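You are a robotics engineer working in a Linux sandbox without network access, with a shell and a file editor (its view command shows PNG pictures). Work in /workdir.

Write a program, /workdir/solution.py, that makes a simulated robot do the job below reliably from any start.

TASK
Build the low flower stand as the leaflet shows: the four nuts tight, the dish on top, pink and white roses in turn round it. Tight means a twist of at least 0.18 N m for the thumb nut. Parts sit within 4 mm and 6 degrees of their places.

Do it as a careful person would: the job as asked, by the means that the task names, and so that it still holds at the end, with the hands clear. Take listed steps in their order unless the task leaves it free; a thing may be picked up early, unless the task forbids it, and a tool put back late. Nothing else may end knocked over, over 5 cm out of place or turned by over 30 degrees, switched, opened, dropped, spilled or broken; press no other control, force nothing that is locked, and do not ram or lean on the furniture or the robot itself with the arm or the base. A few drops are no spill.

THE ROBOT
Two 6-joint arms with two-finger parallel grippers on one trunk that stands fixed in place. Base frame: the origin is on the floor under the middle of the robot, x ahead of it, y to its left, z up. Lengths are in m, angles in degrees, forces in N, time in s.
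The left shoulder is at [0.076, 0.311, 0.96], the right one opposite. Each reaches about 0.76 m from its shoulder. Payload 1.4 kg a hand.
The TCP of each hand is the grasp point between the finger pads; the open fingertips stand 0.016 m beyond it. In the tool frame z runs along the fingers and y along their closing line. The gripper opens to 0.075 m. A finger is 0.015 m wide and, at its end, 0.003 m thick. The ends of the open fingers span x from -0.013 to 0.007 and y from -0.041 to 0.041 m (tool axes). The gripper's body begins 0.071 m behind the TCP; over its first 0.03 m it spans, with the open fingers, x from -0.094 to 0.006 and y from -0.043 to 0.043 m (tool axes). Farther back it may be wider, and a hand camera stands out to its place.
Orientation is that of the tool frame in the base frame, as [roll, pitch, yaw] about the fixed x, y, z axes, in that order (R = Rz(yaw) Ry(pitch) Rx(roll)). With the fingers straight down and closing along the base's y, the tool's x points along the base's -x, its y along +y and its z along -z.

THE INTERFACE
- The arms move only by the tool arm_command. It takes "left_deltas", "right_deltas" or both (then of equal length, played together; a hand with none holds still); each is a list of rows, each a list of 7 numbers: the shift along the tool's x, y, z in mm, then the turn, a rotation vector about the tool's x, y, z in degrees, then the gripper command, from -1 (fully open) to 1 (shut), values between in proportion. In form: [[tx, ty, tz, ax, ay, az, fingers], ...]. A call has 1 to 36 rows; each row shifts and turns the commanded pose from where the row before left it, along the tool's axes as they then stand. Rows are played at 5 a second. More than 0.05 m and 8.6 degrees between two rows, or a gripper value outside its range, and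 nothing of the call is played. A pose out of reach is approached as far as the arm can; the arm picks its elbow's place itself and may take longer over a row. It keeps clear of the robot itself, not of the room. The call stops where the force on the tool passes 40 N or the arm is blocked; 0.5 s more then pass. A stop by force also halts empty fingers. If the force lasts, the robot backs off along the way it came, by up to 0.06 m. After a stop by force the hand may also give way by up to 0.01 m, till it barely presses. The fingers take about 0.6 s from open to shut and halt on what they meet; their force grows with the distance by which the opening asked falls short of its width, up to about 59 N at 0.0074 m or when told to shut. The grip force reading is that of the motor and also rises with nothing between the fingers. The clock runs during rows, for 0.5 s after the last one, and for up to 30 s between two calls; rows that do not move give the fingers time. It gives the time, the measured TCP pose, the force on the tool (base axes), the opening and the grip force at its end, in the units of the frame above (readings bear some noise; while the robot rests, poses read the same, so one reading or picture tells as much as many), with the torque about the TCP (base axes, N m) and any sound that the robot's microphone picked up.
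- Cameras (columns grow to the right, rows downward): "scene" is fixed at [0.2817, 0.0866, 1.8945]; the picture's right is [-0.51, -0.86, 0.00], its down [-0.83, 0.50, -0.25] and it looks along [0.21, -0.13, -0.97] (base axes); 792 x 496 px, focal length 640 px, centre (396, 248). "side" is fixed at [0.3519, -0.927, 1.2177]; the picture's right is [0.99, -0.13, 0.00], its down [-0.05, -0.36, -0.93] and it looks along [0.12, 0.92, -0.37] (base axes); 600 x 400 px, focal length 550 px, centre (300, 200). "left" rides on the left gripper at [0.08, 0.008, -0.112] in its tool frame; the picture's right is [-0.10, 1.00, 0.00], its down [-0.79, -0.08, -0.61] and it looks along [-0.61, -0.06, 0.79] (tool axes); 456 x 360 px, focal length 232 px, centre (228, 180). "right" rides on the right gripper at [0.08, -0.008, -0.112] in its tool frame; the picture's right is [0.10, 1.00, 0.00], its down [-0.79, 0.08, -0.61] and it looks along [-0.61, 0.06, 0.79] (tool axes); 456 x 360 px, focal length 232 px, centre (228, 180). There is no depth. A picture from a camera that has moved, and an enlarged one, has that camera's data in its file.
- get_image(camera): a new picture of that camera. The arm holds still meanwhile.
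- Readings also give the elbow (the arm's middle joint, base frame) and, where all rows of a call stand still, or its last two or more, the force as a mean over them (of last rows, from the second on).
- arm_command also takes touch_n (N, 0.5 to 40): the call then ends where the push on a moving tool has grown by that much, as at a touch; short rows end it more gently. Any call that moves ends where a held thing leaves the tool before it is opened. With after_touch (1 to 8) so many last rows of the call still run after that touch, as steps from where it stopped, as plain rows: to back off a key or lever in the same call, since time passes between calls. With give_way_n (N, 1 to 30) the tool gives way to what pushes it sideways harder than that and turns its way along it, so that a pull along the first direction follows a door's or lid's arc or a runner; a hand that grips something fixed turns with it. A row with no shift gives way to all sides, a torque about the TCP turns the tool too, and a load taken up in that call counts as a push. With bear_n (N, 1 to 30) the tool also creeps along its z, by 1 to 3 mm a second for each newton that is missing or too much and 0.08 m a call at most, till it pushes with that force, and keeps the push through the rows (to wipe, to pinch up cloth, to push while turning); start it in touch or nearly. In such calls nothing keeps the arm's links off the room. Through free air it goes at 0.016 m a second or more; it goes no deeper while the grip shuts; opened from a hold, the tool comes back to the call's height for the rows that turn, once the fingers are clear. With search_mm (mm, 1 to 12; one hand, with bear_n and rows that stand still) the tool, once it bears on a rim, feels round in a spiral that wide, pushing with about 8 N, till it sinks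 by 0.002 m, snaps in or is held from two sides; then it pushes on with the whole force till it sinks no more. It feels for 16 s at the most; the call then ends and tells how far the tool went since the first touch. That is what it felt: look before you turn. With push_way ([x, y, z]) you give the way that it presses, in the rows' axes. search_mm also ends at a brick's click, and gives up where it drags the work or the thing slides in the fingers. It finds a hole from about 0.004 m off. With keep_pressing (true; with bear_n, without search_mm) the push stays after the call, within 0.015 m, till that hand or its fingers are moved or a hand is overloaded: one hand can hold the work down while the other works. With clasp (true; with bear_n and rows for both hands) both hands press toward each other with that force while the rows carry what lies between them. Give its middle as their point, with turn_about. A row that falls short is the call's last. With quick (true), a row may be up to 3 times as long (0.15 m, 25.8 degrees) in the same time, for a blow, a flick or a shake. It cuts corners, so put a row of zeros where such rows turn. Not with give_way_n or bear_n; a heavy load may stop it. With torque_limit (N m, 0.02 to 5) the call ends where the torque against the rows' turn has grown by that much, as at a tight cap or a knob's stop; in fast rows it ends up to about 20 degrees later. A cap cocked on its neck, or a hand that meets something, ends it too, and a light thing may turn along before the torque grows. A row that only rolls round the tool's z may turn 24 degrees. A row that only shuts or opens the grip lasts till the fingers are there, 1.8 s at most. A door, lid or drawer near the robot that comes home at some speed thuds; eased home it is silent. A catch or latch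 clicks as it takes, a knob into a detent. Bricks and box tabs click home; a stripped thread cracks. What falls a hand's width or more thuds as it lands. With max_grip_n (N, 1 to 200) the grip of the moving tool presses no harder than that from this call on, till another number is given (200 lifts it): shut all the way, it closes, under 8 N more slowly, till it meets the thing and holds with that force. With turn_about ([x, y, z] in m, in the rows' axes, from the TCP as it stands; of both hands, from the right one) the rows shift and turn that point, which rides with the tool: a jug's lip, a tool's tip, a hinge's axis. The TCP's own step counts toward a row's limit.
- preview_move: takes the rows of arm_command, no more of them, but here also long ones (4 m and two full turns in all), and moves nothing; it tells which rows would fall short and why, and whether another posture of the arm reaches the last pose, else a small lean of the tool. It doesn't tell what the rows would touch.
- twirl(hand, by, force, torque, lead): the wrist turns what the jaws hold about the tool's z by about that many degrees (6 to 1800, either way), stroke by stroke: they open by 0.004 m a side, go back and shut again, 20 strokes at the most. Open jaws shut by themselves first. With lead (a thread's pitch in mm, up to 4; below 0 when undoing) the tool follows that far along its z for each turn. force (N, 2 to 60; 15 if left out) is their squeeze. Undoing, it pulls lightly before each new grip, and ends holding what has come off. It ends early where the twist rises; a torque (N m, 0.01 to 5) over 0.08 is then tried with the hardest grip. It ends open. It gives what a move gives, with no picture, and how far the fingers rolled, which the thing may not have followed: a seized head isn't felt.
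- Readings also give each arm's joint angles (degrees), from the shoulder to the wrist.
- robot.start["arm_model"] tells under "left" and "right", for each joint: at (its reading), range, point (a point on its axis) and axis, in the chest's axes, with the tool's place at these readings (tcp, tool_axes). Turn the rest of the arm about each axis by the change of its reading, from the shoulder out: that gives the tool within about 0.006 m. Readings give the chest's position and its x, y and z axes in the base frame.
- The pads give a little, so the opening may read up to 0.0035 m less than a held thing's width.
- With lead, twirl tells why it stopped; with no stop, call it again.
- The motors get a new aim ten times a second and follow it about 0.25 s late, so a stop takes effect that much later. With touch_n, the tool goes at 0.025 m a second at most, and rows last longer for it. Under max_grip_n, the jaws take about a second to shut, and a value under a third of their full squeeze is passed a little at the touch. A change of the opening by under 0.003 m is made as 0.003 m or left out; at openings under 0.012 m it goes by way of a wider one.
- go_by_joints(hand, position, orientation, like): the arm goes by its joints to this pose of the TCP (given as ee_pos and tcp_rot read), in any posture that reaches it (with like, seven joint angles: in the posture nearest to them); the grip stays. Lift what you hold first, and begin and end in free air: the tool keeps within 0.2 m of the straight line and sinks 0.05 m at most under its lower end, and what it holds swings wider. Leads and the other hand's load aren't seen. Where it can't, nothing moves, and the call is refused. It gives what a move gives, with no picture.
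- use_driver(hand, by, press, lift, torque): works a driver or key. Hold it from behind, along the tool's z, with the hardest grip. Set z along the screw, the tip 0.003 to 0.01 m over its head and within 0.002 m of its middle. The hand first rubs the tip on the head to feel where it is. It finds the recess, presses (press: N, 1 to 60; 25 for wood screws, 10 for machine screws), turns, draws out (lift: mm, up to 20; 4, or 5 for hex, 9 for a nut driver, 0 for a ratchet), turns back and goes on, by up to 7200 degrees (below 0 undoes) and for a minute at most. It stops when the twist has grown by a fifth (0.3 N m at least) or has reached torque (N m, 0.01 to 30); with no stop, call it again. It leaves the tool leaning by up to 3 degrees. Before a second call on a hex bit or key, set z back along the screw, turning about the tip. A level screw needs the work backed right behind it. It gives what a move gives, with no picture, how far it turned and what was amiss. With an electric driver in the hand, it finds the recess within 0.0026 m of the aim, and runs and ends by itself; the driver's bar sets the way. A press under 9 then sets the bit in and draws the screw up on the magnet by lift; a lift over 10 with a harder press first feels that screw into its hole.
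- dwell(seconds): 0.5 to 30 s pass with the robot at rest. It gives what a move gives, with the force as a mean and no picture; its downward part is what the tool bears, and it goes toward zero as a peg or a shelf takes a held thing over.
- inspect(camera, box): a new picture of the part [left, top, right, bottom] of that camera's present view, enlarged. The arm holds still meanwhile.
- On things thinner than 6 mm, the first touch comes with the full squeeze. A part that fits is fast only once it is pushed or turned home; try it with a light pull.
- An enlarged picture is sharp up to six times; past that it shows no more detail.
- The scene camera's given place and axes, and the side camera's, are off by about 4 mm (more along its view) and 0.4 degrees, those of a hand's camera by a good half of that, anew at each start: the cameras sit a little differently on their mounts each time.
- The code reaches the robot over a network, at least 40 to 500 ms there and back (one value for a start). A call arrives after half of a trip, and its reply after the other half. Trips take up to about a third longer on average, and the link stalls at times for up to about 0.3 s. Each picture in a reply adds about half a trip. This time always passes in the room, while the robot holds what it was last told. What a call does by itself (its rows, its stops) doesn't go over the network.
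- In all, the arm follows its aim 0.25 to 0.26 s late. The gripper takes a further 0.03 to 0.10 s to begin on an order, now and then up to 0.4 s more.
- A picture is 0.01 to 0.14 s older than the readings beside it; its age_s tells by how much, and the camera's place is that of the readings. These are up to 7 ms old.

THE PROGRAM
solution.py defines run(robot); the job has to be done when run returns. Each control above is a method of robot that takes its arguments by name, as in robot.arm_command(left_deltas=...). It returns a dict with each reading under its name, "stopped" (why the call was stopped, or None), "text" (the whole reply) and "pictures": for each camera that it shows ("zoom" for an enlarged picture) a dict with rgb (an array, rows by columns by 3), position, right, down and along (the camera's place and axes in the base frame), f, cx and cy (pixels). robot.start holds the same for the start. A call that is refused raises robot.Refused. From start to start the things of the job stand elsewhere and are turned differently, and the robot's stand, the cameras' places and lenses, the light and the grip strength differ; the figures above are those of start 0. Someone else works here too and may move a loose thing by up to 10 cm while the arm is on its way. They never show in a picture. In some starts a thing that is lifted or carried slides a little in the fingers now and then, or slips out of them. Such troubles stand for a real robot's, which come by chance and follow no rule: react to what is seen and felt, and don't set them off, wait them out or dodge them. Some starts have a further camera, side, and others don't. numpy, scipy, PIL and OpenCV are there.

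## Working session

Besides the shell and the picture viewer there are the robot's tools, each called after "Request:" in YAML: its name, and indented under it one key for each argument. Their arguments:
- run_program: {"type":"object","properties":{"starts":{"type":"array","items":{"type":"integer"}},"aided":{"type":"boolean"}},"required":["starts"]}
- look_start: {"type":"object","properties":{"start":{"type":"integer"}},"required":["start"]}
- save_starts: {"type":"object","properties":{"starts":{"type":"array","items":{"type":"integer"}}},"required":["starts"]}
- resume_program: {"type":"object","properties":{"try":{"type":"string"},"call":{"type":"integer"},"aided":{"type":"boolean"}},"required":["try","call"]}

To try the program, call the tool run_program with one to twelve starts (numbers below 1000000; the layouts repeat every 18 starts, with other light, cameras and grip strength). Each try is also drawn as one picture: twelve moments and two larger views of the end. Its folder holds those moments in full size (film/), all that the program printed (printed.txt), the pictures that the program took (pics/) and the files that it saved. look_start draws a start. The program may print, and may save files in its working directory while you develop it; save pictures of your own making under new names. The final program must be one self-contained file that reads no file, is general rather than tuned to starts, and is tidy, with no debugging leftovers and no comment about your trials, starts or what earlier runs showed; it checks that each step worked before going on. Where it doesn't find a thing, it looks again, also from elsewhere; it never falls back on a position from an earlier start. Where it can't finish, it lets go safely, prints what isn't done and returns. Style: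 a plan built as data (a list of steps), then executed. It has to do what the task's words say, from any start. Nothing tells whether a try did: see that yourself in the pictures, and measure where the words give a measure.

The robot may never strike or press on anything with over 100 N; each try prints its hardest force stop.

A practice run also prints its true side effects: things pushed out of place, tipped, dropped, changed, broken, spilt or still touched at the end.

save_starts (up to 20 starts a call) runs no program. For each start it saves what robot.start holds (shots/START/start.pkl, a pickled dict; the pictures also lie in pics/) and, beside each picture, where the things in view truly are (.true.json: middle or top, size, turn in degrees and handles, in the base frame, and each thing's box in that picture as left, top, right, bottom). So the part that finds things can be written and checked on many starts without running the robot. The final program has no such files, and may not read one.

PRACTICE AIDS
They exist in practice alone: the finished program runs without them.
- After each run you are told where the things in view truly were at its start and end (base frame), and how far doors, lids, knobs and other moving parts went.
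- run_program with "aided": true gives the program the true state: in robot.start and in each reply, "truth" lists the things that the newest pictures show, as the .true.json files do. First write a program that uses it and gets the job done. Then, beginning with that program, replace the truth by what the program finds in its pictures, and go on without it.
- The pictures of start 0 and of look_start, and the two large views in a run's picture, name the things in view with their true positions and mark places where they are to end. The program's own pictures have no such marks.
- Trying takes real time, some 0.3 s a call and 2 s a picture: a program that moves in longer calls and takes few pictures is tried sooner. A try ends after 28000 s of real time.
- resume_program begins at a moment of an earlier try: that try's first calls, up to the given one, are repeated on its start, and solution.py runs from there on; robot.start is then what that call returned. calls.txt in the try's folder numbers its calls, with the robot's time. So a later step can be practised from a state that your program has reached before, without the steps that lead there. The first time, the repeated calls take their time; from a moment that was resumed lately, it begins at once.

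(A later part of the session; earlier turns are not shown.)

```bash
cd /workdir; grep -l "RELAY post" runs/03[3-9]_start*/log.txt runs/042*/log.txt; grep -n "def lean_of" -A3 dev/geo.py; ls runs/043_start59/d0[012]*.jpg | xargs -n1 basename | tr '\n' ' '; echo; for s in 54 57; do echo == $s; grep -v "\] lock\|\]   stand\|\] route\|settle\|watch" runs/043_start$s/log.txt | sed -n '/DROP dish/,/DROP rose/p' | cut -c1-180 | head -44; done
```

```text
runs/033_start59/log.txt
runs/039_start70/log.txt
72:def lean_of(T):
73-    return math.acos(min(1.0, T[2, 2]))
74-
75-
d001_fingers.jpg d002_fingers.jpg d003_survey.jpg d004_look.jpg d005_look.jpg d006_look.jpg d007_look.jpg d008_look.jpg d009_look.jpg d010_look.jpg d011_identify.jpg d012_look.jpg d013_look.jpg d014_look.jpg d015_look.jpg d016_look.jpg d017_look.jpg d018_look.jpg d019_look.jpg d020_look.jpg d021_look.jpg d022_look.jpg d023_look.jpg d024_look.jpg d025_look.jpg d026_look.jpg d027_look.jpg d028_look.jpg d029_look.jpg 
== 54
[539 1094] DROP dish 13 19 [0.5386, -0.0398, 1.1008]
[541 1097] TRUTH [[0.524, -0.189, 0.787]]
[541 1097] TROUBLE the dish has slipped out of the fingers 
[548 1108]   closer rose rack 236 281 [-0.1  -0.05 -0.   -0.   -0.    0.05]
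[549 1108]   peak (482, 248) 51.8
[550 1108]   identify (482, 248) 0.0 [(0.82, 148), (0.53, 146), (0.41, 149), (0.38, 149), (0.29, 149)]
[550 1108] SEARCH dish scene [0.   0.82] (array([ 0.5 , -0.19,  0.83]), 148)
[550 1108] option dish right -0.24 [ 0.5  -0.19  0.83] 148 to [0.54 0.01 0.92] (9, 75, 138)
[550 1108] option dish right 0.32 [ 0.5  -0.19  0.83] 148 to [0.41 0.19 0.74] (9, 75, 144)
[554 1125] look [('dish', [(143, 124)], array([-0.55, -0.19,  1.19,  0.54, -0.26,  0.47]))]
[556 1128] look [('dish', [(120, 105)], array([-0.07,  0.14, -0.21, -0.12, -0.04, -0.15]))]
[558 1131] shut 0.0673 58.9 [-0.78  0.49  1.35 -0.02 -0.1   0.13]
[559 1133] lifted 0.0673 58.7
[559 1133] RELAY dish [0.38 0.15 0.82] 86
[563 1148]   hold dish [0.86] [0. 0. 0. 0. 0. 0.]
[563 1148] look [('dish', [(110, 99)], array([-0.31, -0.73,  0.6 , -0.44,  0.27, -0.29]))]
[564 1152] sunk [-3.21 -1.48 -1.77 -0.84  0.71 -0.05]
[573 1171]   closer rose rack 240 281 [-0.04 -0.01 -0.   -0.   -0.    0.02]
[574 1171]   peak (315, 286) 32.9
[575 1171]   identify (315, 286) 0.0 [(0.64, 40), (0.55, 39), (0.35, 147), (0.34, 39), (0.33, 147)]
[575 1171]   peak (495, 195) 17.1
[576 1171]   identify (495, 195) 0.0 []
[576 1171] SEARCH dish scene [0.   0.64 0.  ] (array([0.4 , 0.18, 0.76]), 40)
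[576 1171] option dish left 1.02 [0.4  0.18 0.76] 40 to [0.54 0.01 0.92] (92, 55, 55)
[580 1187] look [('dish', [(227, 158)], array([-0.54, -0.59,  3.71, -0.06, -0.  ,  0.02]))]
[582 1189] look [('dish', [(226, 160)], array([ 0.13,  0.66,  0.43, -0.22,  0.09,  0.23]))]
[587 1200] shut 0.0395 27.3 [ 0.04 -0.27  0.86 -0.12  0.04  0.02]
[588 1203] lifted 0.0395 27.5
[594 1220]   hold dish [0.51 0.46 0.51] [0. 0. 0. 0. 0. 0.]
[594 1220] look [('dish', [(215, 97), (254, 144)], array([-0.07,  0.78, -0.84, -0.7 , -0.85,  2.11]))]
[600 1231]   hold dish [0.55 0.56 0.55] [0. 0. 0. 0. 0. 0.]
[600 1231] look [('dish', [(221, 151), (268, 140)], array([ 0.41, -1.18,  0.91,  0.15,  0.3 , -0.13]))]
[600 1231] hover [ 0.37  0.43 -2.69 -0.22 -0.3   0.05] [-0.01  0.24 -0.29  0.03 -0.02 -0.01]
[601 1238] sunk [ 0.44  1.21 -1.52  0.07  0.23  0.14]
[604 1239]   hold dish [0.62 0.62 0.58] [0. 0. 0. 0. 0. 0.]
[604 1239] look [('dish', [(219, 155), (264, 150)], array([-0.09,  0.1 ,  0.03,  0.07,  0.09,  0.2 ]))]
[604 1239] sits dish [ 0.8   0.15  0.3  -0.13  0.04  0.12]
[608 1244] look [('dish', [(223, 136), (268, 146)], array([ 0.46,  0.15,  0.68, -0.11, -0.1 ,  0.34]))]
[608 1244] left dish 282 491
[608 1244] sits dish [ 0.46  0.15  0.68 -0.11 -0.1   0.34]
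[608 1244] DONE the dish 192
[608 1244] CHECKPOINT the pink rose in hole 1
[614 1262]   closer base 686 917 [-0.27  0.01 -0.    0.   -0.01  0.13]
[615 1262]   closer rose rack 241 281 [ 0. -0. -0. -0. -0. -0.]
== 57
[706 1534] DROP dish 5 11 [0.6174, -0.1967, 1.0477]
[708 1536] TRUTH [[0.618, -0.181, 0.792]]
[708 1536] TROUBLE the dish has slipped out of the fingers 
[715 1548]   peak (412, 208) 21.6
[716 1548]   identify (412, 208) 0.0 [(0.92, 0), (0.47, 18), (0.44, 19), (0.43, 13), (0.41, 39)]
[716 1548] SEARCH dish scene [0.   0.92] (array([ 0.62, -0.17,  0.74]), 0)
[716 1548] option dish right 1.06 [ 0.62 -0.17  0.74] 0 to [0.55 0.01 0.92] (92, 55, 50)
[720 1562] look [('dish', [(211, 175)], array([ 0.12, -0.1 , -0.  ,  0.  ,  0.  , -0.16]))]
[722 1564] look [('dish', [(207, 149)], array([-0.17, -0.01,  0.  ,  0.  ,  0.  , -0.14]))]
[724 1568] shut 0.0391 26.0 [ 0.13  0.55  0.82 -0.04 -0.17  0.15]
[725 1571] lifted 0.0391 28.5
[731 1586]   hold dish [0.44 0.51 0.44] [0. 0. 0. 0. 0. 0.]
[731 1586] look [('dish', [(205, 72), (226, 139)], array([-1.86,  0.18, -0.81,  0.34, -0.5 , -1.89]))]
[737 1598]   hold dish [0.56 0.62 0.56] [0. 0. 0. 0. 0. 0.]
[737 1598] look [('dish', [(208, 170), (252, 156)], array([ 1.65, -0.22,  0.45, -0.39,  0.49,  2.12]))]
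[737 1598] hover [-0.43 -0.66 -1.21  0.21 -0.34 -2.18] [ 0.01 -0.05  0.15 -0.02 -0.04  0.11]
[741 1606]   hold dish [0.7] [0. 0. 0. 0. 0. 0.]
[741 1606] look [('dish', [(208, 165), (249, 155)], array([ 0.03,  0.01, -0.07,  0.04,  0.03,  0.08]))]
[741 1606] hover [-0.38  1.51 -1.06  0.23 -0.12 -0.05] [ 0.1  -0.13  0.18 -0.29 -0.09  0.2 ]
[745 1613]   hold dish [0.65 0.65 0.65] [0. 0. 0. 0. 0. 0.]
[745 1613] look [('dish', [(206, 165), (254, 141)], array([ 0.  ,  0.03, -0.02, -0.01, -0.  ,  0.08]))]
[745 1613] hover [ 0.47 -0.32  2.37  0.01 -0.16 -0.02] [ 0.09 -0.25 -0.06  0.03 -0.01  0.12]
[746 1620] sunk [11.58  6.36 18.24  1.83 -2.94  0.15]
[749 1622] SWUNG dish [0.37 0.55 0.4 ] [ 5.73  2.68 -2.56  2.05 -4.84  0.89]
[749 1622] look [('dish', [(201, 164), (269, 166)], array([-0.23,  0.06,  0.22,  0.08,  0.05,  0.09]))]
[749 1622] sits dish [-1.5  -0.64  2.36  0.8  -2.11  1.62]
[752 1626]   hold dish [0.62 0.65 0.5 ] [0. 0. 0. 0. 0. 0.]
[752 1626] look [('dish', [(203, 161), (238, 156)], array([ 0.04,  0.03,  0.05,  0.08, -0.01,  0.07]))]
[758 1638]   hold dish [0.67 0.67 0.67] [0. 0. 0. 0. 0. 0.]
[758 1638] look [('dish', [(199, 164), (251, 149)], array([ 0.  ,  0.  , -0.04, -0.05, -0.01, -0.  ]))]
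[758 1638] hover [-0.11  0.28 -1.24 -0.05  0.25 -0.01] [ 0.12  0.06 -0.04  0.04 -0.02  0.12]
[759 1645] sunk [10.94  7.03 18.66  1.76 -2.93  0.24]
[762 1647]   hold dish [0.69] [0. 0. 0. 0. 0. 0.]
[762 1647] look [('dish', [(196, 161), (269, 171)], array([ 1.82,  0.34,  0.09,  0.21, -1.19,  1.25]))]
[762 1647] sits dish [-1.97 -0.71  4.07 -1.12  0.51  1.19]
[765 1652]   hold dish [0.65 0.65 0.65] [0. 0. 0. 0. 0. 0.]
[765 1652] look [('dish', [(196, 165), (250, 164)], array([ 0.15,  0.07,  0.02,  0.09, -0.07,  0.04]))]
[768 1655]   hold dish [0.65 0.64 0.66] [0. 0. 0. 0. 0. 0.]
[768 1655] look [('dish', [(192, 167), (253, 168)], array([ 0.11,  0.06, -0.07,  0.02, -0.03,  0.04]))]
[768 1655] hover [-0.75 -0.5   0.04 -0.09 -0.07  0.06] [ 0.12  0.06 -0.04  0.04 -0.02  0.12]
[769 1662] sunk [11.47  8.91 16.66  2.02 -3.24 -0.14]
[772 1663]   hold dish [0.62 0.6  0.62] [0. 0. 0. 0. 0. 0.]
[772 1663] look [('dish', [(188, 159), (268, 173)], array([ 2.48,  0.21,  0.18,  0.24, -1.62,  1.47]))]
[772 1663] sits dish [-1.83 -1.21  1.   -1.09  0.12  1.25]
```

```bash
cd /workdir; ls; wc -l dev/*; cat mk.sh; cat final.py
```

```text
dev
final.py
mk.sh
mont.py
pics
runs
shots
solution.py
start0
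    219 dev/arm.py
     79 dev/chain.py
     95 dev/dbg.py
     58 dev/dims.py
     13 dev/e1.py
      3 dev/e10.py
     20 dev/e11.py
     37 dev/e12.py
      8 dev/e13.py
     13 dev/e14.py
     22 dev/e15.py
     42 dev/e16.py
     40 dev/e2.py
     31 dev/e3.py
     33 dev/e4.py
      9 dev/e5.py
     44 dev/e6.py
     29 dev/e7.py
     32 dev/e8.py
      6 dev/e9.py
     81 dev/find.py
     91 dev/geo.py
      6 dev/head.txt
     73 dev/off.py
      0 dev/old
    103 dev/parts.py
    545 dev/room.py
    354 dev/vis.py
    704 dev/work.py
    233 dev/work_old.py
   3023 total
#!/bin/bash
cd /workdir/dev; cat geo.py vis.py chain.py parts.py find.py arm.py room.py dbg.py "$@" > ../solution.py
"""Build the final solution.py from dev/, without the logging."""
import ast, re, sys
src = ''.join(open('/workdir/dev/%s.py' % n).read() for n in 'geo vis chain parts find arm room work'.split())
out = []
for line in src.split('\n'):
    if re.search(r'\b(LOG|SHOW)\(', line): continue
    out.append(line)
src = '\n'.join(out)
src = src.replace("        shares = [best[0] - 0.12]\n", "")
a = """            shares.append(share())
            best = max(best, (shares[-1], part.seat), key=lambda match: match[0])
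"""
assert a in src
src = src.replace(a, "            best = max(best, (share(), part.seat), key=lambda match: match[0])\n")
src = re.sub(r'\n{4,}', '\n\n\n', src)
src = open('/workdir/dev/head.txt').read() + src
ast.parse(src)
open(sys.argv[1], 'w').write(src)wc: dev/old: Is a directory
```

```bash
cd /workdir; cat dev/work.py
```

```text
# ---------------------------------------------------------------- taking and placing

# Where on the fingers (tool x, z) the part's axis lies and how high on the part (mm), its width there and
# the opening to come with (mm), the squeeze and the part's weight (N), the tilts that may be used (degrees),
# the most that the hand may tilt over the table and the angle after which the part looks the same (degrees),
# how far it is lifted free, and how far it can slide in the fingers without leaving them (mm).
Grip = collections.namedtuple("Grip", "pinch height width opening squeeze weight tilts steepest period lift slide")
STEP = 7.5
AZIMUTHS = np.arange(0, 360, STEP)
GRIPS = {
    "post": Grip((0, 3), 82, 12, 30, 59, 0.6, range(61, 77, 3), 48, 90, 51, 75),
    "plate": Grip((6, 13), 7, 36, 56, 59, 2.7, range(35, 56, 3), 56, 90, 35, 8),
    "nut": Grip((6, 14), 5, 25, 42, 25, 0.7, range(30, 56, 5), 48, STEP, 25, 0),
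    "dish": Grip((0, 3), 92, 40, 55, 30, 2.6, range(45, 76, 5), 80, 45, 30, 0),
    "rose": Grip((0, 6), 47, 38, 50, 15, 0.1, range(40, 76, 5), 48, STEP, 35, 0),
}
FALLEN = {
    "post": GRIPS["post"]._replace(pinch=(-2, 13), tilts=range(61, 141, 6)),
    "nut": GRIPS["nut"]._replace(pinch=(0, 10), height=7, tilts=range(-54, 140, 8)),
    "dish": GRIPS["dish"]._replace(tilts=range(5, 86, 10)),
    "rose": GRIPS["rose"]._replace(tilts=range(40, 140, 8)),
}
BY_THE_FOOT = Grip((-3, 10), 9, 67.6, 75, 59, 2.6, range(126, 145, 6), 58, STEP, 30, 0)
BY_THE_STEM = Grip((0, 11), 22, 6.6, 24, 15, 0.1, [*range(100, 180, 10), *range(-180, -65, 10)], 48, STEP, 35, 0)
# These only serve to bring a part that lies awkwardly out onto the open table.
LAST_RESORTS = {
    "post": [FALLEN["post"]._replace(opening=24, tilts=[*range(60, 150, 10), *range(-130, -25, 10)])],
    "plate": [GRIPS["plate"]._replace(pinch=(0, 11), height=13, opening=50, tilts=range(-20, 91, 10))],
    "nut": [FALLEN["nut"]._replace(opening=35, tilts=range(-180, 180, 10))],
    "dish": [BY_THE_FOOT._replace(tilts=range(-170, -95, 10)), GRIPS["dish"]._replace(tilts=range(-50, 1, 10))],
    "rose": [GRIPS["rose"]._replace(opening=47, tilts=range(-180, 180, 10)), BY_THE_STEM],
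}
Option = collections.namedtuple("Option", "ease arm part grip grasp")


def grips_for(part, T):
    """The grips for a part at T. An overturned dish is taken by its foot."""
    if part.name == "dish" and lean_of(T) > 90 * DEG:
        return [BY_THE_FOOT]
    return [FALLEN.get(part.name, GRIPS[part.name]) if lean_of(T) > 20 * DEG else GRIPS[part.name]]


def hold(grip, azimuth, tilt):
    """The hand's pose in the frame of the part that it holds, from angles in degrees."""
    R = hand(azimuth * DEG, tilt * DEG, np.zeros(3))[:3, :3]
    return pose(R, (UP * grip.height - R @ (grip.pinch[0], 0, grip.pinch[1])) * MM)


def backed(T, distance):
    return shifted(T, -distance * T[:3, 2])


def around(p, radius, low, high):
    return p + np.array([(a * radius, b * radius, z) for a, b in CORNERS for z in (low, high)])


def astray(part):
    """Whether a part is loose, but doesn't stand on the table."""
    return not part.holder and (lean_of(part.T) > 3 * DEG or part.p[2] > TABLE + 2 * MM)


def release_pose(part, place, grip, grasp):
    """The pose in which a part is let go at a place. On the table it lies, or leans as far as the hand needs."""
    if place[2, 3] > TABLE + 1 * MM:
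        return place
    tilt = math.atan2(-grasp[2, 0], -grasp[2, 2]) / DEG
    usual, toppled = RESTS[part.name][0], -max(rest for rest in RESTS[part.name] if rest < 180)
    lean = tilt - np.clip(tilt - (usual if tilt > (usual + toppled) / 2 - 12 else toppled), -25, grip.steepest)
    return part.shape.rested(place[:3, :3] @ rot(grasp[:3, 1] * lean * DEG), place[:3, 3] + UP * 3 * MM * (abs(lean) > 1))


def resting_pose(part, T):
    """How a part comes to rest on the table when it is let go at T."""
    lean = min(RESTS[part.name], key=lambda rest: abs(rest * DEG - lean_of(T))) * DEG
    R = rot(unit(np.cross(UP, T[:3, 2])) * (lean - lean_of(T))) @ T[:3, :3]
    return part.shape.rested(R, np.append(apply(T, part.shape.bounds[0])[:2], TABLE))


class Handling:
    """Chooses how to hold parts, takes them, and brings them to a pose."""

    def __init__(self, room):
        self.room = room
        self.whim = 0.0  # how much chance has a say in the choice of a grasp, so that a new try differs from the last

    def ease(self, arm, part, H, opening):
        """How easily the hand gets to H, where it holds the part, and away: 0 or less if not at all."""
        grip, room = GRIPS[part.name], self.room
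        halfway, lifted, highest = (shifted(H, UP * rise * MM) for rise in (grip.lift / 2, grip.lift, grip.lift + grip.slide))
        if any(arm.chain.leeway(arm.chain.angles(X)) < 0 for X in (H, lifted)):
            return -1.0
        qs = [arm.solve(X) for X in (H, backed(H, 0.02), backed(H, 0.05), halfway, lifted)]
        leeway = min(arm.chain.leeway(q) for q in qs)
        if leeway < 2 * DEG:
            return -1.0
        gap = room.clearance(arm, qs, opening * MM, [part] + room.other(arm).bodies, False,
                             slack=grip.height < 10 or H[2, 3] < TABLE + 0.025).min()
        ease = min(gap / (10 * MM), leeway / (12 * DEG), 1.0) + 0.1 * gap / 0.03 + 0.1 * leeway
        ease *= 1 if arm.chain.leeway(arm.solve(highest)) > 2 * DEG else 0.7
        return ease * DICE.uniform(1 - self.whim, 1) if gap > 0 else -1.0

    def headroom(self, arm, H):
        """How far the hand can rise straight from H, up to the length by which its part may slide."""
        rises = np.linspace(0, arm.grip.slide * MM, 6)
        qs = [arm.solve(shifted(H, UP * rise)) for rise in rises[1:]]
        gaps = self.room.clearance(arm, qs, arm.opening, self.room.other(arm).bodies, False)
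        return rises[np.argmin([arm.chain.leeway(q) > 2 * DEG and gap > 4 * MM for q, gap in zip(qs, gaps)] + [False])]

    def arcs(self, arm, nut, place, grasp):
        """From each azimuth, how many degrees a hand with this grasp can turn a nut at that place clockwise."""
        qs = {i: arm.solve(spun(place, azimuth) @ grasp) for i, azimuth in enumerate(AZIMUTHS)}
        qs = {i: q for i, q in qs.items() if arm.chain.leeway(q) > 4 * DEG}
        free = np.zeros(len(AZIMUTHS), bool)
        if qs:
            free[list(qs)] = self.room.clearance(arm, list(qs.values()), 46 * MM, [nut] + self.room.other(arm).bodies,
                                                 False, 0.012, True) > 6 * MM
        return STEP * np.array([min(np.argmin(np.roll(free, -i - 1)[::-1]) - 1, 20) for i in range(len(free))])

    def placings(self, arm, part, place, grip, grasp, turns):
        """How easily a hand with this grasp holds the part at the place, turned by each of these angles."""
        eases = np.array([self.ease(arm, part, release_pose(part, spun(place, turn), grip, grasp) @ grasp, grip.width + 10)
                          for turn in turns])
        if part.name == "nut" and place[2, 3] > TABLE + 0.1:
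            return np.minimum(1.5 * eases, self.arcs(arm, part, place, grasp) / 150)
        return eases

    def choose(self, arm, part, T, place, grips=None):
        """The easiest way for this arm to take the part from T to the place."""
        best = Option(-1.0, arm, part, None, None)
        azimuths = AZIMUTHS[AZIMUTHS % (90 if part.name == "post" else STEP) == 0]
        for grip, tilt in [(grip, tilt) for grip in grips or grips_for(part, T) for tilt in grip.tilts]:
            liking = max(1 - 0.008 * abs(tilt - GRIPS[part.name].tilts[0]), 0.3)
            grasps = [hold(grip, azimuth, tilt) for azimuth in azimuths]
            taking = np.array([self.ease(arm, part, T @ grasp, grip.opening) for grasp in grasps])
            if taking.max() * liking > max(best.ease, 0):
                placing = self.placings(arm, part, place, grip, grasps[0], azimuths)
                placing = np.array([placing[(azimuths - azimuth) % grip.period == 0].max() for azimuth in azimuths])
                eases = liking * np.minimum(taking, placing) * (0.8 + 0.2 * np.maximum(taking, placing).clip(0, 1))
                if eases.max() > best.ease:
                    best = Option(eases.max(), arm, part, grip, grasps[np.argmax(eases)])
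        return best

    def handiest(self, parts, place, grips=None):
        """The best of all ways to bring one of these parts to the place."""
        options = []
        for arm, part in sorted(itertools.product(self.room.arms, parts), key=lambda pair: norm(pair[0].chain.origin - pair[1].p)):
            options.append(self.choose(arm, part, part.T, place, grips))
            if options[-1].ease > 0.5 + self.whim:
                break
        best = max(options, key=lambda option: option.ease)
        LOG('option', best.part.name, best.arm.side, round(best.ease, 2), best.part.p, round(lean_of(best.part.T) / DEG), 'to', place[:3, 3], best.grip and (best.grip.height, best.grip.opening, round(math.atan2(-best.grasp[2, 0], -best.grasp[2, 2]) / DEG)))
        return best

    def facings(self, arm, place):
        """The poses in which the arm can hold its part at the place, the easiest first."""
        grasp = inv(arm.held.seat)
        turns = np.arange(0, 360, arm.grip.period if place[2, 3] > TABLE + 1 * MM else STEP)
        eases = self.placings(arm, arm.held, place, arm.grip, grasp, turns)
        return [release_pose(arm.held, spun(place, turns[i]), arm.grip, grasp) for i in np.argsort(-eases) if eases[i] > 0]

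    def holding(self):
        return next((arm for arm in self.room.arms if arm.held), None)

    def fetch(self, parts, place):
        """Get one of these parts into a hand that can bring it to the place. Returns the arm and the part's goal."""
        parts = list(filter(astray, parts)) or parts
        for _ in range(6):
            if not self.holding():
                option = self.handiest(parts, place)
                if option.ease <= 0:
                    self.relay(parts, place)
                    continue
                self.take(option)
            arm = self.holding()
            goals = self.facings(arm, place)
            if goals:
                return arm, goals[0]
            self.relay([arm.held], place)
        raise Trouble(f"no arm can bring a {parts[0].name} to its place")

    def relay(self, parts, place=None):
        """Set one of these parts down on the table, where an arm can take it on to the place or stand it up."""
        room, name = self.room, parts[0].name

        def handy(T):
            onward = place if lean_of(T) < (RESTS[name][0] + 60) * DEG else upright((*T[:2, 3], TABLE))
            return place is None or any(self.choose(arm, parts[0], T, onward).ease > 0.1 for arm in room.arms)

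        for T in itertools.islice((T for T in room.free_places(parts[0])[:100:2] if RESTS[name][0] or handy(T)), 10):
            if not self.holding():
                option = self.handiest(parts, T)
                if option.grip is None:
                    option = self.handiest(parts, T, LAST_RESORTS[name])
                if option.grip is None:
                    break
                if option.ease <= 0:
                    continue
                self.take(option)
            arm = self.holding()
            goals = self.facings(arm, T)
            for goal in goals[::len(goals) // 10 + 1]:
                if handy(resting_pose(arm.held, goal)):
                    LOG('RELAY', arm.held.name, goal[:3, 3], round(lean_of(goal) / DEG))
                    return self.set_down(arm, goal)
        raise Trouble(f"no arm can bring a {name} to its place")

    def set_down(self, arm, goal):
        """Let the held part down on the table, and see where it has come to rest."""
        room, part = self.room, arm.held
        room.travel(arm, shifted(goal, UP * (0.02 + arm.slide * max(goal[2, 2], 0))) @ inv(part.seat))
        room.look([arm], None, {part: doubt(2, 2)})
        self.sink(arm, goal, 1.0)
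        self.let_go(arm, None)
        if part.name == "dish" and astray(part):
            arm.glide(backed(arm.hand.T, 0.05), 0.005)
        part.lost = True
        room.review()

    def grip(self, option):
        """Close in on a part by the hand's own camera, and shut the fingers on it."""
        room, (_, arm, part, grip, grasp) = self.room, option
        room.park(room.other(arm))
        arm.open_to(grip.opening * MM)
        room.travel(arm, backed(part.T @ grasp, 0.05))
        rack = part.holder if part.holder and part.holder.name in CONTENTS else part
        free = {rack: doubt(3, 4, 3, 3) if astray(part) else doubt(2, 1, 0.01, 0.01)}
        free.setdefault(part, doubt(0.7, 1, 0.01, 0.5))
        for distance in (0.015, 0):
            counts = room.look([arm], around(np.append((part.T @ grasp)[:2, 3] if astray(part) else part.p[:2], part.p[2]), 0.06, 0, 0.1), free)
            seen, found = np.sum([tally(counts, body=body) for body in room.family(rack)], axis=0)
            if found < max(8, {"nut": 0.25, "rose": 0.3}.get(part.name, 0.4) * seen):
                part.lost = not part.holder
                raise Trouble(f"the {part.name} is not where it was")
            arm.glide(backed(part.T @ grasp, distance), 0.008 if distance else 0.004)
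        arm.settle(part.T @ grasp, 1.5 * MM)
        LOG('settle miss', twist_to(arm.hand.T, part.T @ grasp) / U, arm.trim / DEG)
        arm.shut(grip.squeeze)
        LOG('shut', arm.opening, arm.reply[arm.side + '_gripper_force'], twist_to(arm.hand.T, part.T @ grasp) / U)
        if abs(arm.opening - (grip.width - 1) * MM) > 4 * MM:
            raise Trouble(f"the {part.name} is not between the fingers")
        part.T = shifted(part.T, -arm.hand.T[:3, 1] * apply(inv(arm.hand.T), apply(part.T, UP * grip.height * MM))[1])
        arm.carry(part, grip)

    def take(self, option):
        arm = option.arm
        self.grip(option)
        lifted = shifted(arm.hand.T, UP * arm.grip.lift * MM)
        arm.glide(shifted(lifted, UP * self.headroom(arm, lifted)), 0.006)
        LOG('lifted', arm.opening, arm.reply[arm.side + '_gripper_force'])

    def sight(self, arm, points, unsure=1.0):
        """Measure the held part against the stand round these points, from both hands. Returns whether it shows."""
        room = self.room
        counts = room.look([arm, room.other(arm)], points, {arm.held: doubt(1.2 * unsure, unsure)})
        seen, found = np.sum([tally(counts, body=body) for body in room.outlined(room.named("base")[0])], axis=0)
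        if found < 0.35 * seen:
            raise Trouble("the stand is not where it was")
        seen, found = tally(counts, body=arm.held)
        return found > max(12, 0.45 * seen)

    def allow_for_slide(self, arm, points):
        """See whether a post has slid in the fingers; what looks so is checked before another background."""
        post, room = arm.held, self.room
        slide = room.slide_of(arm) if post.name == "post" else 0.0
        for _ in range(2):
< truncated lines 268-421 >
...(arm, holder)
        part.T = goal
        seen, found = tally(room.look([arm, room.other(arm)], points, {part: doubt(1.0, 1.0)}), body=part)
        LOG('left', part.name, found, seen)
        if found < 0.3 * seen or not self.sits(part, goal, 1.5):
            part.ride(None)
            raise Trouble(f"the {part.name} has not stayed in its place")
        part.T = spun(goal, wrap(yaw_of(part.T) - yaw_of(goal)) / DEG * (part.name == "dish"))

    def take_stock(self):
        """Find the things, and how the hands and their cameras truly lie."""
        room = self.room
        for arm in room.arms:
            room.park(arm)
            room.find_fingers(arm)
        room.survey()
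        for arm in room.arms:
            room.calibrate(arm)
        self.sockets = sorted(SOCKETS, key=lambda socket: -norm(apply(self.base.T, socket)[:2]))

    def fit_post(self, number):
        """Set a post's lowest corner into the socket, push it into the socket's corner, and stand it up there."""
        place = self.on_base(self.sockets[number] + UP * SOCKET_FLOOR)
        if self.fitted("post", place):
            return
        arm, goal = self.fetch(self.loose("post"), place)
        post, mouth = arm.held, shifted(goal, UP * (SOCKET_TOP - SOCKET_FLOOR))
        points = around(mouth[:3, 3], 0.02, -0.02, 0.06)
        self.carry(arm, shifted(mouth, UP * 0.015), points)

        def leaning(corner, inside, lean, height):
            R = rot(np.cross(UP, unit(corner)) * lean * DEG)
            return pose(R @ mouth[:3, :3], mouth[:3, 3] + (corner * (6 - inside) + UP * height - R @ corner * 6) * MM)

        corners = sorted((mouth[:3, :3] @ (a, b, 0) for a, b in CORNERS), key=lambda way: way @ arm.hand.T[:3, 2])
        for corner in [way for way in corners if self.fits(arm, leaning(way, 3, 10, 2))][:2] * 2:
            self.hover(arm, leaning(corner, 3, 10, 3), points, 1.5 * MM)
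            self.press(arm, [(leaning(corner, 3, 10, -1), -1.5 * s * UP) for s in (0.3, 0.6, 1, 1, 1)]
                       + [(leaning(corner, 3 - 3 * s, 10, -2), 1.3 * s * corner - 1.5 * UP) for s in (0.2, 0.4, 0.6, 0.8, 1, 1, 1, 1)]
                       + [(leaning(corner, 0, 10 - 10 * s, -3), (1.3 - 0.5 * s) * corner - (1.5 + s) * UP) for s in np.linspace(0.1, 1, 10)]
                       + [(leaning(corner, 0, 0, -5), s * corner - 2.5 * UP) for s in (0.55, 0.3, 0, 0, 0)])
            miss = twist_to(mouth, post.T)
            LOG('entered', miss / U)
            if miss[2] < -5 * MM and norm(miss[:2]) < 8 * MM:
                self.sink(arm, goal, 4)
                if self.sight(arm, points) and self.sits(post, goal):
                    return self.leave(arm, self.base, goal, points)
            self.raise_to(arm, shifted(mouth, UP * 0.014), points)
        raise Trouble("the post does not go into its socket")

    def lay_plate(self):
        place = self.on_base(UP * (SOCKET_FLOOR + SHOULDER))
        if not self.fitted("plate", place):
            arm, goal = self.fetch(self.loose("plate"), place)
            points = around(goal[:3, 3], 0.085, -0.04, 0.03)
            self.carry(arm, shifted(goal, UP * 0.026), points)
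            self.lower(arm, goal, STUD_TIP - SHOULDER, points, 3)
            self.leave(arm, self.base, goal, points)

    def start_nut(self, place):
        """Set a nut on its stud and give it its first turn. Returns the arm, which is still round the nut."""
        arm, goal = self.fetch(self.loose("nut"), shifted(place, UP * THREAD))
        nut, points = arm.held, around(place[:3, 3], 0.03, -0.02, 0.03)
        self.carry(arm, shifted(goal, UP * 0.02), points)
        self.lower(arm, goal, STUD_TIP - SHOULDER - PLATE_TOP - THREAD, points, 1.5)
        grasp = inv(nut.seat)
        path = self.swing(arm, goal, grasp, 0, -max(self.arcs(arm, nut, goal, grasp)[0], STEP))
        self.make_room(arm, path)
        arm.follow(path, force=-1.5 * UP)
        arm.release(self.base)
        nut.T = goal
        return arm

    def swing(self, arm, T, grasp, start, end):
        return [arm.solve(spun(T, azimuth) @ grasp) for azimuth in np.linspace(start, end, int(abs(end - start) / 8) + 2)]

    def make_room(self, arm, path):
        if self.room.clearance(arm, path, 46 * MM, self.room.things, False).min() < 15 * MM:
            self.room.park(self.room.other(arm))

    def nut_height(self, arm, nut, place):
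        """How far the nut stands above its seat."""
        nut.T, helper = upright((*place[:2, 3], nut.p[2])), self.room.other(arm)
        for unsure in (1.5, 4):
            counts = self.room.look([arm] + [helper] * (not self.room.parked(helper)), around(place[:3, 3], 0.04, -0.03, 0.03),
                                    {nut: doubt(unsure / 3, 1, unsure)})
            seen, found = tally(counts, body=nut)
            LOG('height', twist_to(place, nut.T)[:5] / U[:5], seen, found)
            if found > max(10, 0.4 * seen):
                return nut.p[2] - place[2, 3]
        nut.ride(None)
        raise Trouble("the nut is not seen on its stud")

    def best_stroke(self, arms, nut, place):
        """The longest stroke on a nut: its arc, arm, grasp and first pose."""
        grip, level, strokes = GRIPS["nut"]._replace(pinch=(5, 15)), shifted(place, UP * 1 * MM), []
        for arm, tilt in itertools.product(arms, grip.tilts):
            arcs = self.arcs(arm, nut, level, hold(grip, 0, tilt))
            strokes.append((arcs.max(), arm, hold(grip, 0, tilt), spun(level, AZIMUTHS[np.argmax(arcs)])))
        return max(strokes, key=lambda stroke: stroke[0] * DICE.uniform(1 - self.whim, 1))

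    def screw_nut(self, number):
        """Run a nut down in light strokes, and tighten it with the hardest grip."""
        room, place = self.room, self.on_base(self.sockets[number] + UP * (SOCKET_FLOOR + SHOULDER + PLATE_TOP))
        starter = None if self.fitted("nut", place) else self.start_nut(place)
        nut = self.fitted("nut", place)
        arc, arm, grasp, start = self.best_stroke(room.arms, nut, place)
        if starter and self.best_stroke([starter], nut, place)[0] >= 0.7 * arc:
            arc, arm, grasp, start = self.best_stroke([starter], nut, place)
        LOG('arc', arm.side, round(math.atan2(-grasp[2, 0], -grasp[2, 2]) / DEG), round(wrap(yaw_of(start)) / DEG), arc)
        if arc < 3 * STEP:
            raise Trouble("no hand has room to turn the nut")
        if arm is not starter or arm.hand.T[2, 0] > -0.3:
            self.withdraw()
            arm.open_to(46 * MM)
            entry = max((spun(start, -turn) @ grasp for turn in np.arange(0, arc, STEP)), key=lambda H: self.ease(arm, nut, H, 46))
            room.travel(arm, backed(entry, 0.04))
            self.nut_height(arm, nut, place)
            arm.glide(entry)
        self.make_room(arm, self.swing(arm, start, grasp, 0, -arc))
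        height = nut.p[2] - place[2, 3]
        for stroke in range(int(10 * 360 / arc)):
            if stroke % 4 == 3:
                height = self.nut_height(arm, nut, place)
            arm.open_to(46 * MM, later=True)
            ahead = apply(inv(start), arm.hand.p + arm.hand.T[:3, 2])
            path = self.swing(arm, start, grasp, (math.atan2(ahead[1], ahead[0]) / DEG - 90) % -360 + 90, 0)
            arm.follow(path, 0.06, quick=True, max_grip_n=200)
            LOG('back', twist_to(arm.pose_at(path[-1]), arm.hand.T) / U, arm.trim / DEG)
            arm.learn_trim(path[-1])
            arm.get_in_step(anyway=norm(arm.hand.p - arm.pose_at(path[-1])[:3, 3]) > 7 * MM)
            if height > 0.2 * MM:
                turn, starting = min(arc, 360 * height / PITCH), height > THREAD - 1 * MM
                arm.open_to((GRIPS["nut"].width - 2.5) * MM, later=True)
                path = self.swing(arm, start, grasp, 0, -turn)
                arm.follow(path, 0.033 if starting else 0.05, force=-(1.5 if starting else 0.3) * UP, quick=not starting)
                LOG('stroke', stroke, twist_to(arm.pose_at(path[-1]), arm.hand.T) / U, arm.wrench, arm.opening, arm.reply[arm.side + '_gripper_force'])
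                height -= PITCH * turn / 360
                nut.T = shifted(place, UP * max(height, 0))
            elif self.tighten(arm, self.swing(arm, start, grasp, 0, -arc)):
                break
        else:
            raise Trouble("the nut does not get tight")
        arm.open_to(46 * MM)
        arm.glide(backed(arm.hand.T, 0.05))
        if abs(self.nut_height(arm, nut, place)) > 1.5 * MM:
            raise Trouble("the nut is not down on the plate")
        nut.T = place

    def tighten(self, arm, path):
        """Turn along the path bit by bit with the hardest grip. Returns whether the twist has shown the nut tight."""
        arm.open_to(0, later=True)
        twists = []
        for q in path[1:]:
            if arm.play([q + arm.offset(q)]):
                return False
            LOG('  twist', arm.wrench, twist_to(arm.pose_at(q), arm.hand.T) / U, arm.opening)
            if arm.wrench[5] > TIGHT:
                arm.shiver(q, size=1.0, rows=6)
                LOG('  shivered', arm.wrench, twist_to(arm.pose_at(q), arm.hand.T) / U)
                twists.append(arm.wrench[5])
                if max(twists) > TIGHT or sum(twist > FAIRLY_TIGHT for twist in twists) > 1:
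                    return True
        return False

    def set_dish(self):
        plate = self.room.named("plate")[0]
        place = plate.T @ upright(UP * PLATE_TOP)
        if not self.fitted("dish", place):
            arm, goal = self.fetch(self.loose("dish"), place)
            points = around(goal[:3, 3], 0.075, -0.01, 0.09)
            self.carry(arm, shifted(goal, UP * 0.036), points)
            self.lower(arm, goal, BOSS_TOP - PLATE_TOP, points, 3)
            self.leave(arm, plate, goal, points)

    def square_dish(self):
        """The dish's pose, turned by whole holes to where its axes come nearest to the base's."""
        dish = self.room.named("dish")[0]
        return spun(dish.T, 45 * round(wrap(yaw_of(self.base.T) - yaw_of(dish.T)) / (45 * DEG)))

    def rose_place(self, number):
        return self.square_dish() @ upright(HOLES[number] + UP * (FOAM - STEM_DEPTH))

    def plant_rose(self, tint, number):
        room, dish = self.room, self.room.named("dish")[0]
        if not self.fitted("rose", self.rose_place(number)):
            arm, goal = self.fetch(self.loose("rose", tint), self.rose_place(number))
            seat, points = inv(dish.T) @ goal, around(goal[:3, 3], 0.04, 0.01, 0.09)
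            self.carry(arm, shifted(goal, UP * (STEM_DEPTH + 0.012)), points)
            room.look([arm, room.other(arm)], around(dish.p, 0.085, -0.02, 0.09), {dish: doubt(0.5, 1.0, 0.01, 0.01)})
            LOG('dish', dish.p, wrap(yaw_of(dish.T) - yaw_of(self.base.T), 45 * DEG) / DEG)
            self.lower(arm, dish.T @ seat, STEM_DEPTH, points, 2)
            self.leave(arm, dish, dish.T @ seat, points)

    def check_top(self):
        """Look the top over from both hands. Set in anew a rose that doesn't sit, and turn the dish true."""
        room, dish = self.room, self.room.named("dish")[0]
        points = around(dish.p, 0.085, -0.02, 0.1)
        for _ in range(4):
            for tint, number in ROSES:
                self.plant_rose(tint, number)
            for arm in room.arms:
                room.glance(arm, dish.p + UP * 0.03, 32, 0.3)
            seen, found = tally(room.look(room.arms, points, {dish: doubt(0.5, 2, 0.01, 0.01)}), body=dish)
            if found < max(40, 0.4 * seen):
                raise Trouble("the dish is not seen on the plate")
            seats = {rose: rose.seat for rose in room.named("rose")}
            counts = room.look(room.arms, points, {rose: doubt(1, 1, 2) for rose in seats})
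            for rose, seat in seats.items():
                seen, found = tally(counts, body=rose)
                LOG('top rose', found, seen)
                if seen > 25 and (found < 0.2 * seen or not self.sits(rose, dish.T @ seat, 2)):
                    rose.ride(None)
                else:
                    rose.seat = seat
            error = wrap(yaw_of(self.base.T) - yaw_of(self.square_dish())) / DEG
            LOG('top', error)
            if not all(rose.holder for rose in seats):
                room.review()
            elif abs(error) > 2:
                self.turn_dish(spun(dish.T, error), points)
            else:
                return
        raise Trouble("the top does not come right")

    def turn_dish(self, goal, points):
        """Turn the dish on its boss by the flower in its middle."""
        dish, plate = self.room.named("dish")[0], self.room.named("plate")[0]
        option = self.handiest([dish], goal)
        if option.ease <= 0:
            raise Trouble("no hand has room to turn the dish")
        self.grip(option)
        arm = option.arm
        arm.load = 0.0
        arm.shiver(arm.solve(upright(dish.p, yaw_of(goal)) @ inv(dish.seat)))
        self.let_go(arm, plate)
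        dish.T = goal

    def do(self, action, *details):
        """Do a step; where it goes wrong, clear the view, look round and try another way. Returns whether it is done."""
        for attempt in range(8):
            self.whim = min(0.2 * attempt, 0.6)
            try:
                if attempt:
                    self.withdraw()
                if self.sockets:
                    self.room.review()
                if attempt % 3 == 0 and attempt and self.holding():
                    self.relay([self.holding().held])
                action(self, *details)
                return True
            except (Trouble, self.room.robot.Refused, ValueError) as trouble:
                LOG('TROUBLE', trouble, '' if isinstance(trouble, Trouble) else __import__('traceback').format_exc())
                print("Trouble:", trouble)
        return False

    def clear_away(self):
        """Set down what is still in a hand, and park both."""
        self.withdraw()
        if self.holding():
            self.relay([self.holding().held])
            self.withdraw()


ROSES = [("pink", number) for number in (0, 2, 4, 6)] + [("white", number) for number in (1, 3, 5, 7)]
PLAN = [
    ("finding the things", Builder.take_stock),
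    *[(f"post {number + 1}", Builder.fit_post, number) for number in range(4)],
    ("the plate", Builder.lay_plate),
    *[(f"nut {number + 1}", Builder.screw_nut, number) for number in range(4)],
    ("the dish", Builder.set_dish),
    *[(f"the {tint} rose in hole {number + 1}", Builder.plant_rose, tint, number) for tint, number in ROSES],
    ("the last check", Builder.check_top),
]


def run(robot):
    builder = Builder(Room(robot))
    undone = list(itertools.dropwhile(lambda step: builder.do(*step[1:]), PLAN))
    for thing in builder.room.things:
        thing.lost = False
    if not builder.do(Builder.clear_away):
        print("The hands are not clear.")
    print("Not done: " + ", ".join(step[0] for step in undone) if undone else "The flower stand is built.")
```

```bash
cd /workdir; sed -n 262,425p dev/work.py
```

```text
    def allow_for_slide(self, arm, points):
        """See whether a post has slid in the fingers; what looks so is checked before another background."""
        post, room = arm.held, self.room
        slide = room.slide_of(arm) if post.name == "post" else 0.0
        for _ in range(2):
            if slide == math.inf and self.shift(arm, [UP * 0.03, UP * 0.015]):
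                room.watch(arm, points)
                slide = room.slide_of(arm)
        if slide == math.inf:
            raise Trouble("the post's foot is not seen to hang free")
        if abs(slide) > 4 * MM:
            step = 0.015 * unit(np.cross(UP, post.p - room.other(arm).camera.p))
            if self.shift(arm, [step, -step]):
                slide = np.median([0, slide, room.slide_of(arm)])
            post.T = post.T @ upright(-UP * slide)
            LOG('SLID', slide)

    def shift(self, arm, steps):
        """Move the held part by the first of these steps that there is room for. Returns whether there is one."""
        for step in steps:
            if self.fits(arm, shifted(arm.held.T, step)):
                arm.glide(shifted(arm.hand.T, step))
                return True
        return False

    def check_hold(self, arm, points):
        """See how the held part lies in the fingers."""
        self.allow_for_slide(arm, points)
        if not (self.sight(arm, points, 2) or self.sight(arm, points, 3)):
            raise Trouble(f"the {arm.held.name} is not seen in the fingers")

    def fits(self, arm, T):
        """Whether the arm can hold its part at T."""
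        q = arm.solve(T @ inv(arm.held.seat))
        return arm.chain.leeway(q) > 2 * DEG and self.room.clearance(arm, [q], arm.opening, load=False, slack=True)[0] > 2 * MM

    def carry(self, arm, T, points):
        """Bring the held part to T, high enough to clear the stand had it slid, with the other hand's camera on these points."""
        arm.slide = self.headroom(arm, T @ inv(arm.held.seat))
        self.room.travel(arm, shifted(T, UP * arm.slide) @ inv(arm.held.seat))
        if arm.held.name == "post":
            self.room.watch(arm, points)
            self.allow_for_slide(arm, points)
            if self.fits(arm, T):
                arm.glide(T @ inv(arm.held.seat))
        self.room.watch(arm, points)
        self.check_hold(arm, points)

    def hover(self, arm, T, points, within):
        """Bring the held part to T, in free air, by what both hands' cameras show."""
        part = arm.held
        if not self.fits(arm, T):
            raise Trouble(f"the {part.name} lies badly in the fingers")
        arm.glide(T @ inv(part.seat), 0.005)
        for _ in range(5):
            arm.settle(T @ inv(part.seat), within, 3, part.seat)
            if norm(part.p - T[:3, 3]) > 15 * MM:
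                raise Trouble(f"the {part.name} is held up on its way")
            self.sight(arm, points)
            miss = twist_to(part.T, T)
            LOG('hover', miss / U, arm.trim / DEG)
            if norm(miss[:2]) < 1.3 * within and abs(miss[2]) < 3.5 * MM and norm(miss[3:]) < 1.3 * DEG:
                return
        if norm(miss[:2]) > 3 * within or abs(miss[2]) > 7 * MM:
            raise Trouble(f"the {part.name} does not come to rest over its place")

    def press(self, arm, steps):
        """Go through (part pose, force) steps, pushing at the held part's foot."""
        seat = arm.held.seat
        if arm.bear([(T @ inv(seat), force) for T, force in steps], seat[:3, 3]):
            raise Trouble(f"the {arm.held.name} met something")

    def sink(self, arm, goal, force):
        """Let the held part down to its goal, press it home, and ease off."""
        part = arm.held
        heights = np.linspace(part.p[2] - goal[2, 3], 0, int(abs(part.p[2] - goal[2, 3]) / (2 * MM)) + 2)
        self.press(arm, [(shifted(goal, UP * z), -UP * ramp(heights[0] - z, 8 * MM, 14 * MM)) for z in heights]
                   + [(goal, -force * s * UP) for s in (0.3, 0.6, 1, 1, 1, 1)])
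        LOG('sunk', twist_to(goal, part.T) / U)
        arm.load = 0.0
        self.press(arm, [(shifted(goal, UP * (part.p[2] - goal[2, 3])), -force * s * UP) for s in (0.6, 0.3, 0.1, 0.1, 0.1)])

    def dips(self, arm, mouth):
        """Whether the held part goes past this pose under the lightest of pushes."""
        self.press(arm, [(shifted(mouth, -UP * depth * MM), np.zeros(3)) for depth in (-2, 0, 1, 2, 3, 4, 5, 6, 7, 8, 9, 9, 9)])
        LOG('dipped', twist_to(mouth, arm.held.T) / U)
        return arm.held.p[2] < mouth[2, 3] - 4 * MM

    def sits(self, part, goal, leniency=1.0):
        miss = twist_to(goal, part.T) / leniency
        LOG('sits', part.name, miss * leniency / U)
        return norm(miss[:2]) < 4 * MM and -3.5 * MM < miss[2] < 1.8 * MM and norm(miss[3:5]) < 2.5 * DEG

    def raise_to(self, arm, T, points):
        """After a miss, lift the held part straight up to the height of T."""
        arm.load = arm.grip.weight
        for _ in range(2):
            arm.glide(shifted(arm.hand.T, UP * max(T[2, 3] - arm.held.p[2], 0)), 0.005)
            self.check_hold(arm, points)
            if arm.held.p[2] > T[2, 3] - 5 * MM:
                break

    def lower(self, arm, goal, height, points, force):
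        """Let the held part down from that height onto its goal. A part that a miss would upset is tried lightly first."""
        part, mouth = arm.held, shifted(goal, UP * height)
        way = (1.1 if part.name == "rose" else 2.2) * MM * unit((part.p - arm.camera.p) * [1, 1, 0])
        for aside in (0 * way, 0 * way, way, -way, np.cross(UP, way), np.cross(way, UP)):
            self.hover(arm, shifted(mouth, aside + UP * 4 * MM), points, 1.0 * MM)
            if part.name != "rose" or self.dips(arm, shifted(mouth, aside)):
                self.sink(arm, shifted(goal, aside), force)
                if self.sight(arm, points) and self.sits(part, goal):
                    return
            self.raise_to(arm, shifted(mouth, UP * 0.009), points)
        raise Trouble(f"the {part.name} does not go onto its place")

    def let_go(self, arm, holder):
        arm.release(holder)
        arm.open_to((arm.grip.width + 10) * MM)
        arm.glide(backed(arm.hand.T, 0.05))

    def withdraw(self):
        """Take both hands clear of the things, and the empty ones out of the way."""
        room = self.room
        for arm in sorted(room.arms, key=lambda arm: room.clearance(arm, [arm.q], arm.opening)[0]):
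            arm.trim, arm.load = np.zeros(6), arm.grip.weight if arm.held else 0.0
            arm.get_in_step(anyway=True)
            if not arm.held and arm.opening > WIDE * (1 - arm.fingers) / 2 + 1.5 * MM:
                arm.open_to(arm.opening + 10 * MM)
            if room.clearance(arm, [arm.q], arm.opening)[0] < 5 * MM:
                arm.glide(shifted(arm.hand.T, UP * arm.grip.lift * MM) if arm.held else backed(arm.hand.T, 0.04))
            room.park(arm)


# ---------------------------------------------------------------- the steps of the leaflet

class Builder(Handling):
    """Each step leaves alone what is done already, so that it can be tried again."""

    sockets = ()

    @property
    def base(self):
        return self.room.named("base")[0]

    def loose(self, name, tint=None):
        """The parts of a kind that are not yet in the stand."""
        return [part for part in self.room.named(name) if self.base not in part.lineage() and part.tint == tint]

    def fitted(self, name, place):
        """The part of that kind that the stand has at this place, or None."""
        return next((part for part in self.room.family(self.base) if part.name == name and norm(part.p - place[:3, 3]) < 0.015), None)

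    def on_base(self, offset):
        return self.base.T @ upright(offset)

    def leave(self, arm, holder, goal, points):
        """Let go of the part, and see that it stays at its goal."""
        room, part = self.room, arm.held
        self.let_go(arm, holder)
        part.T = goal
        seen, found = tally(room.look([arm, room.other(arm)], points, {part: doubt(1.0, 1.0)}), body=part)
        LOG('left', part.name, found, seen)
        if found < 0.3 * seen or not self.sits(part, goal, 1.5):
```

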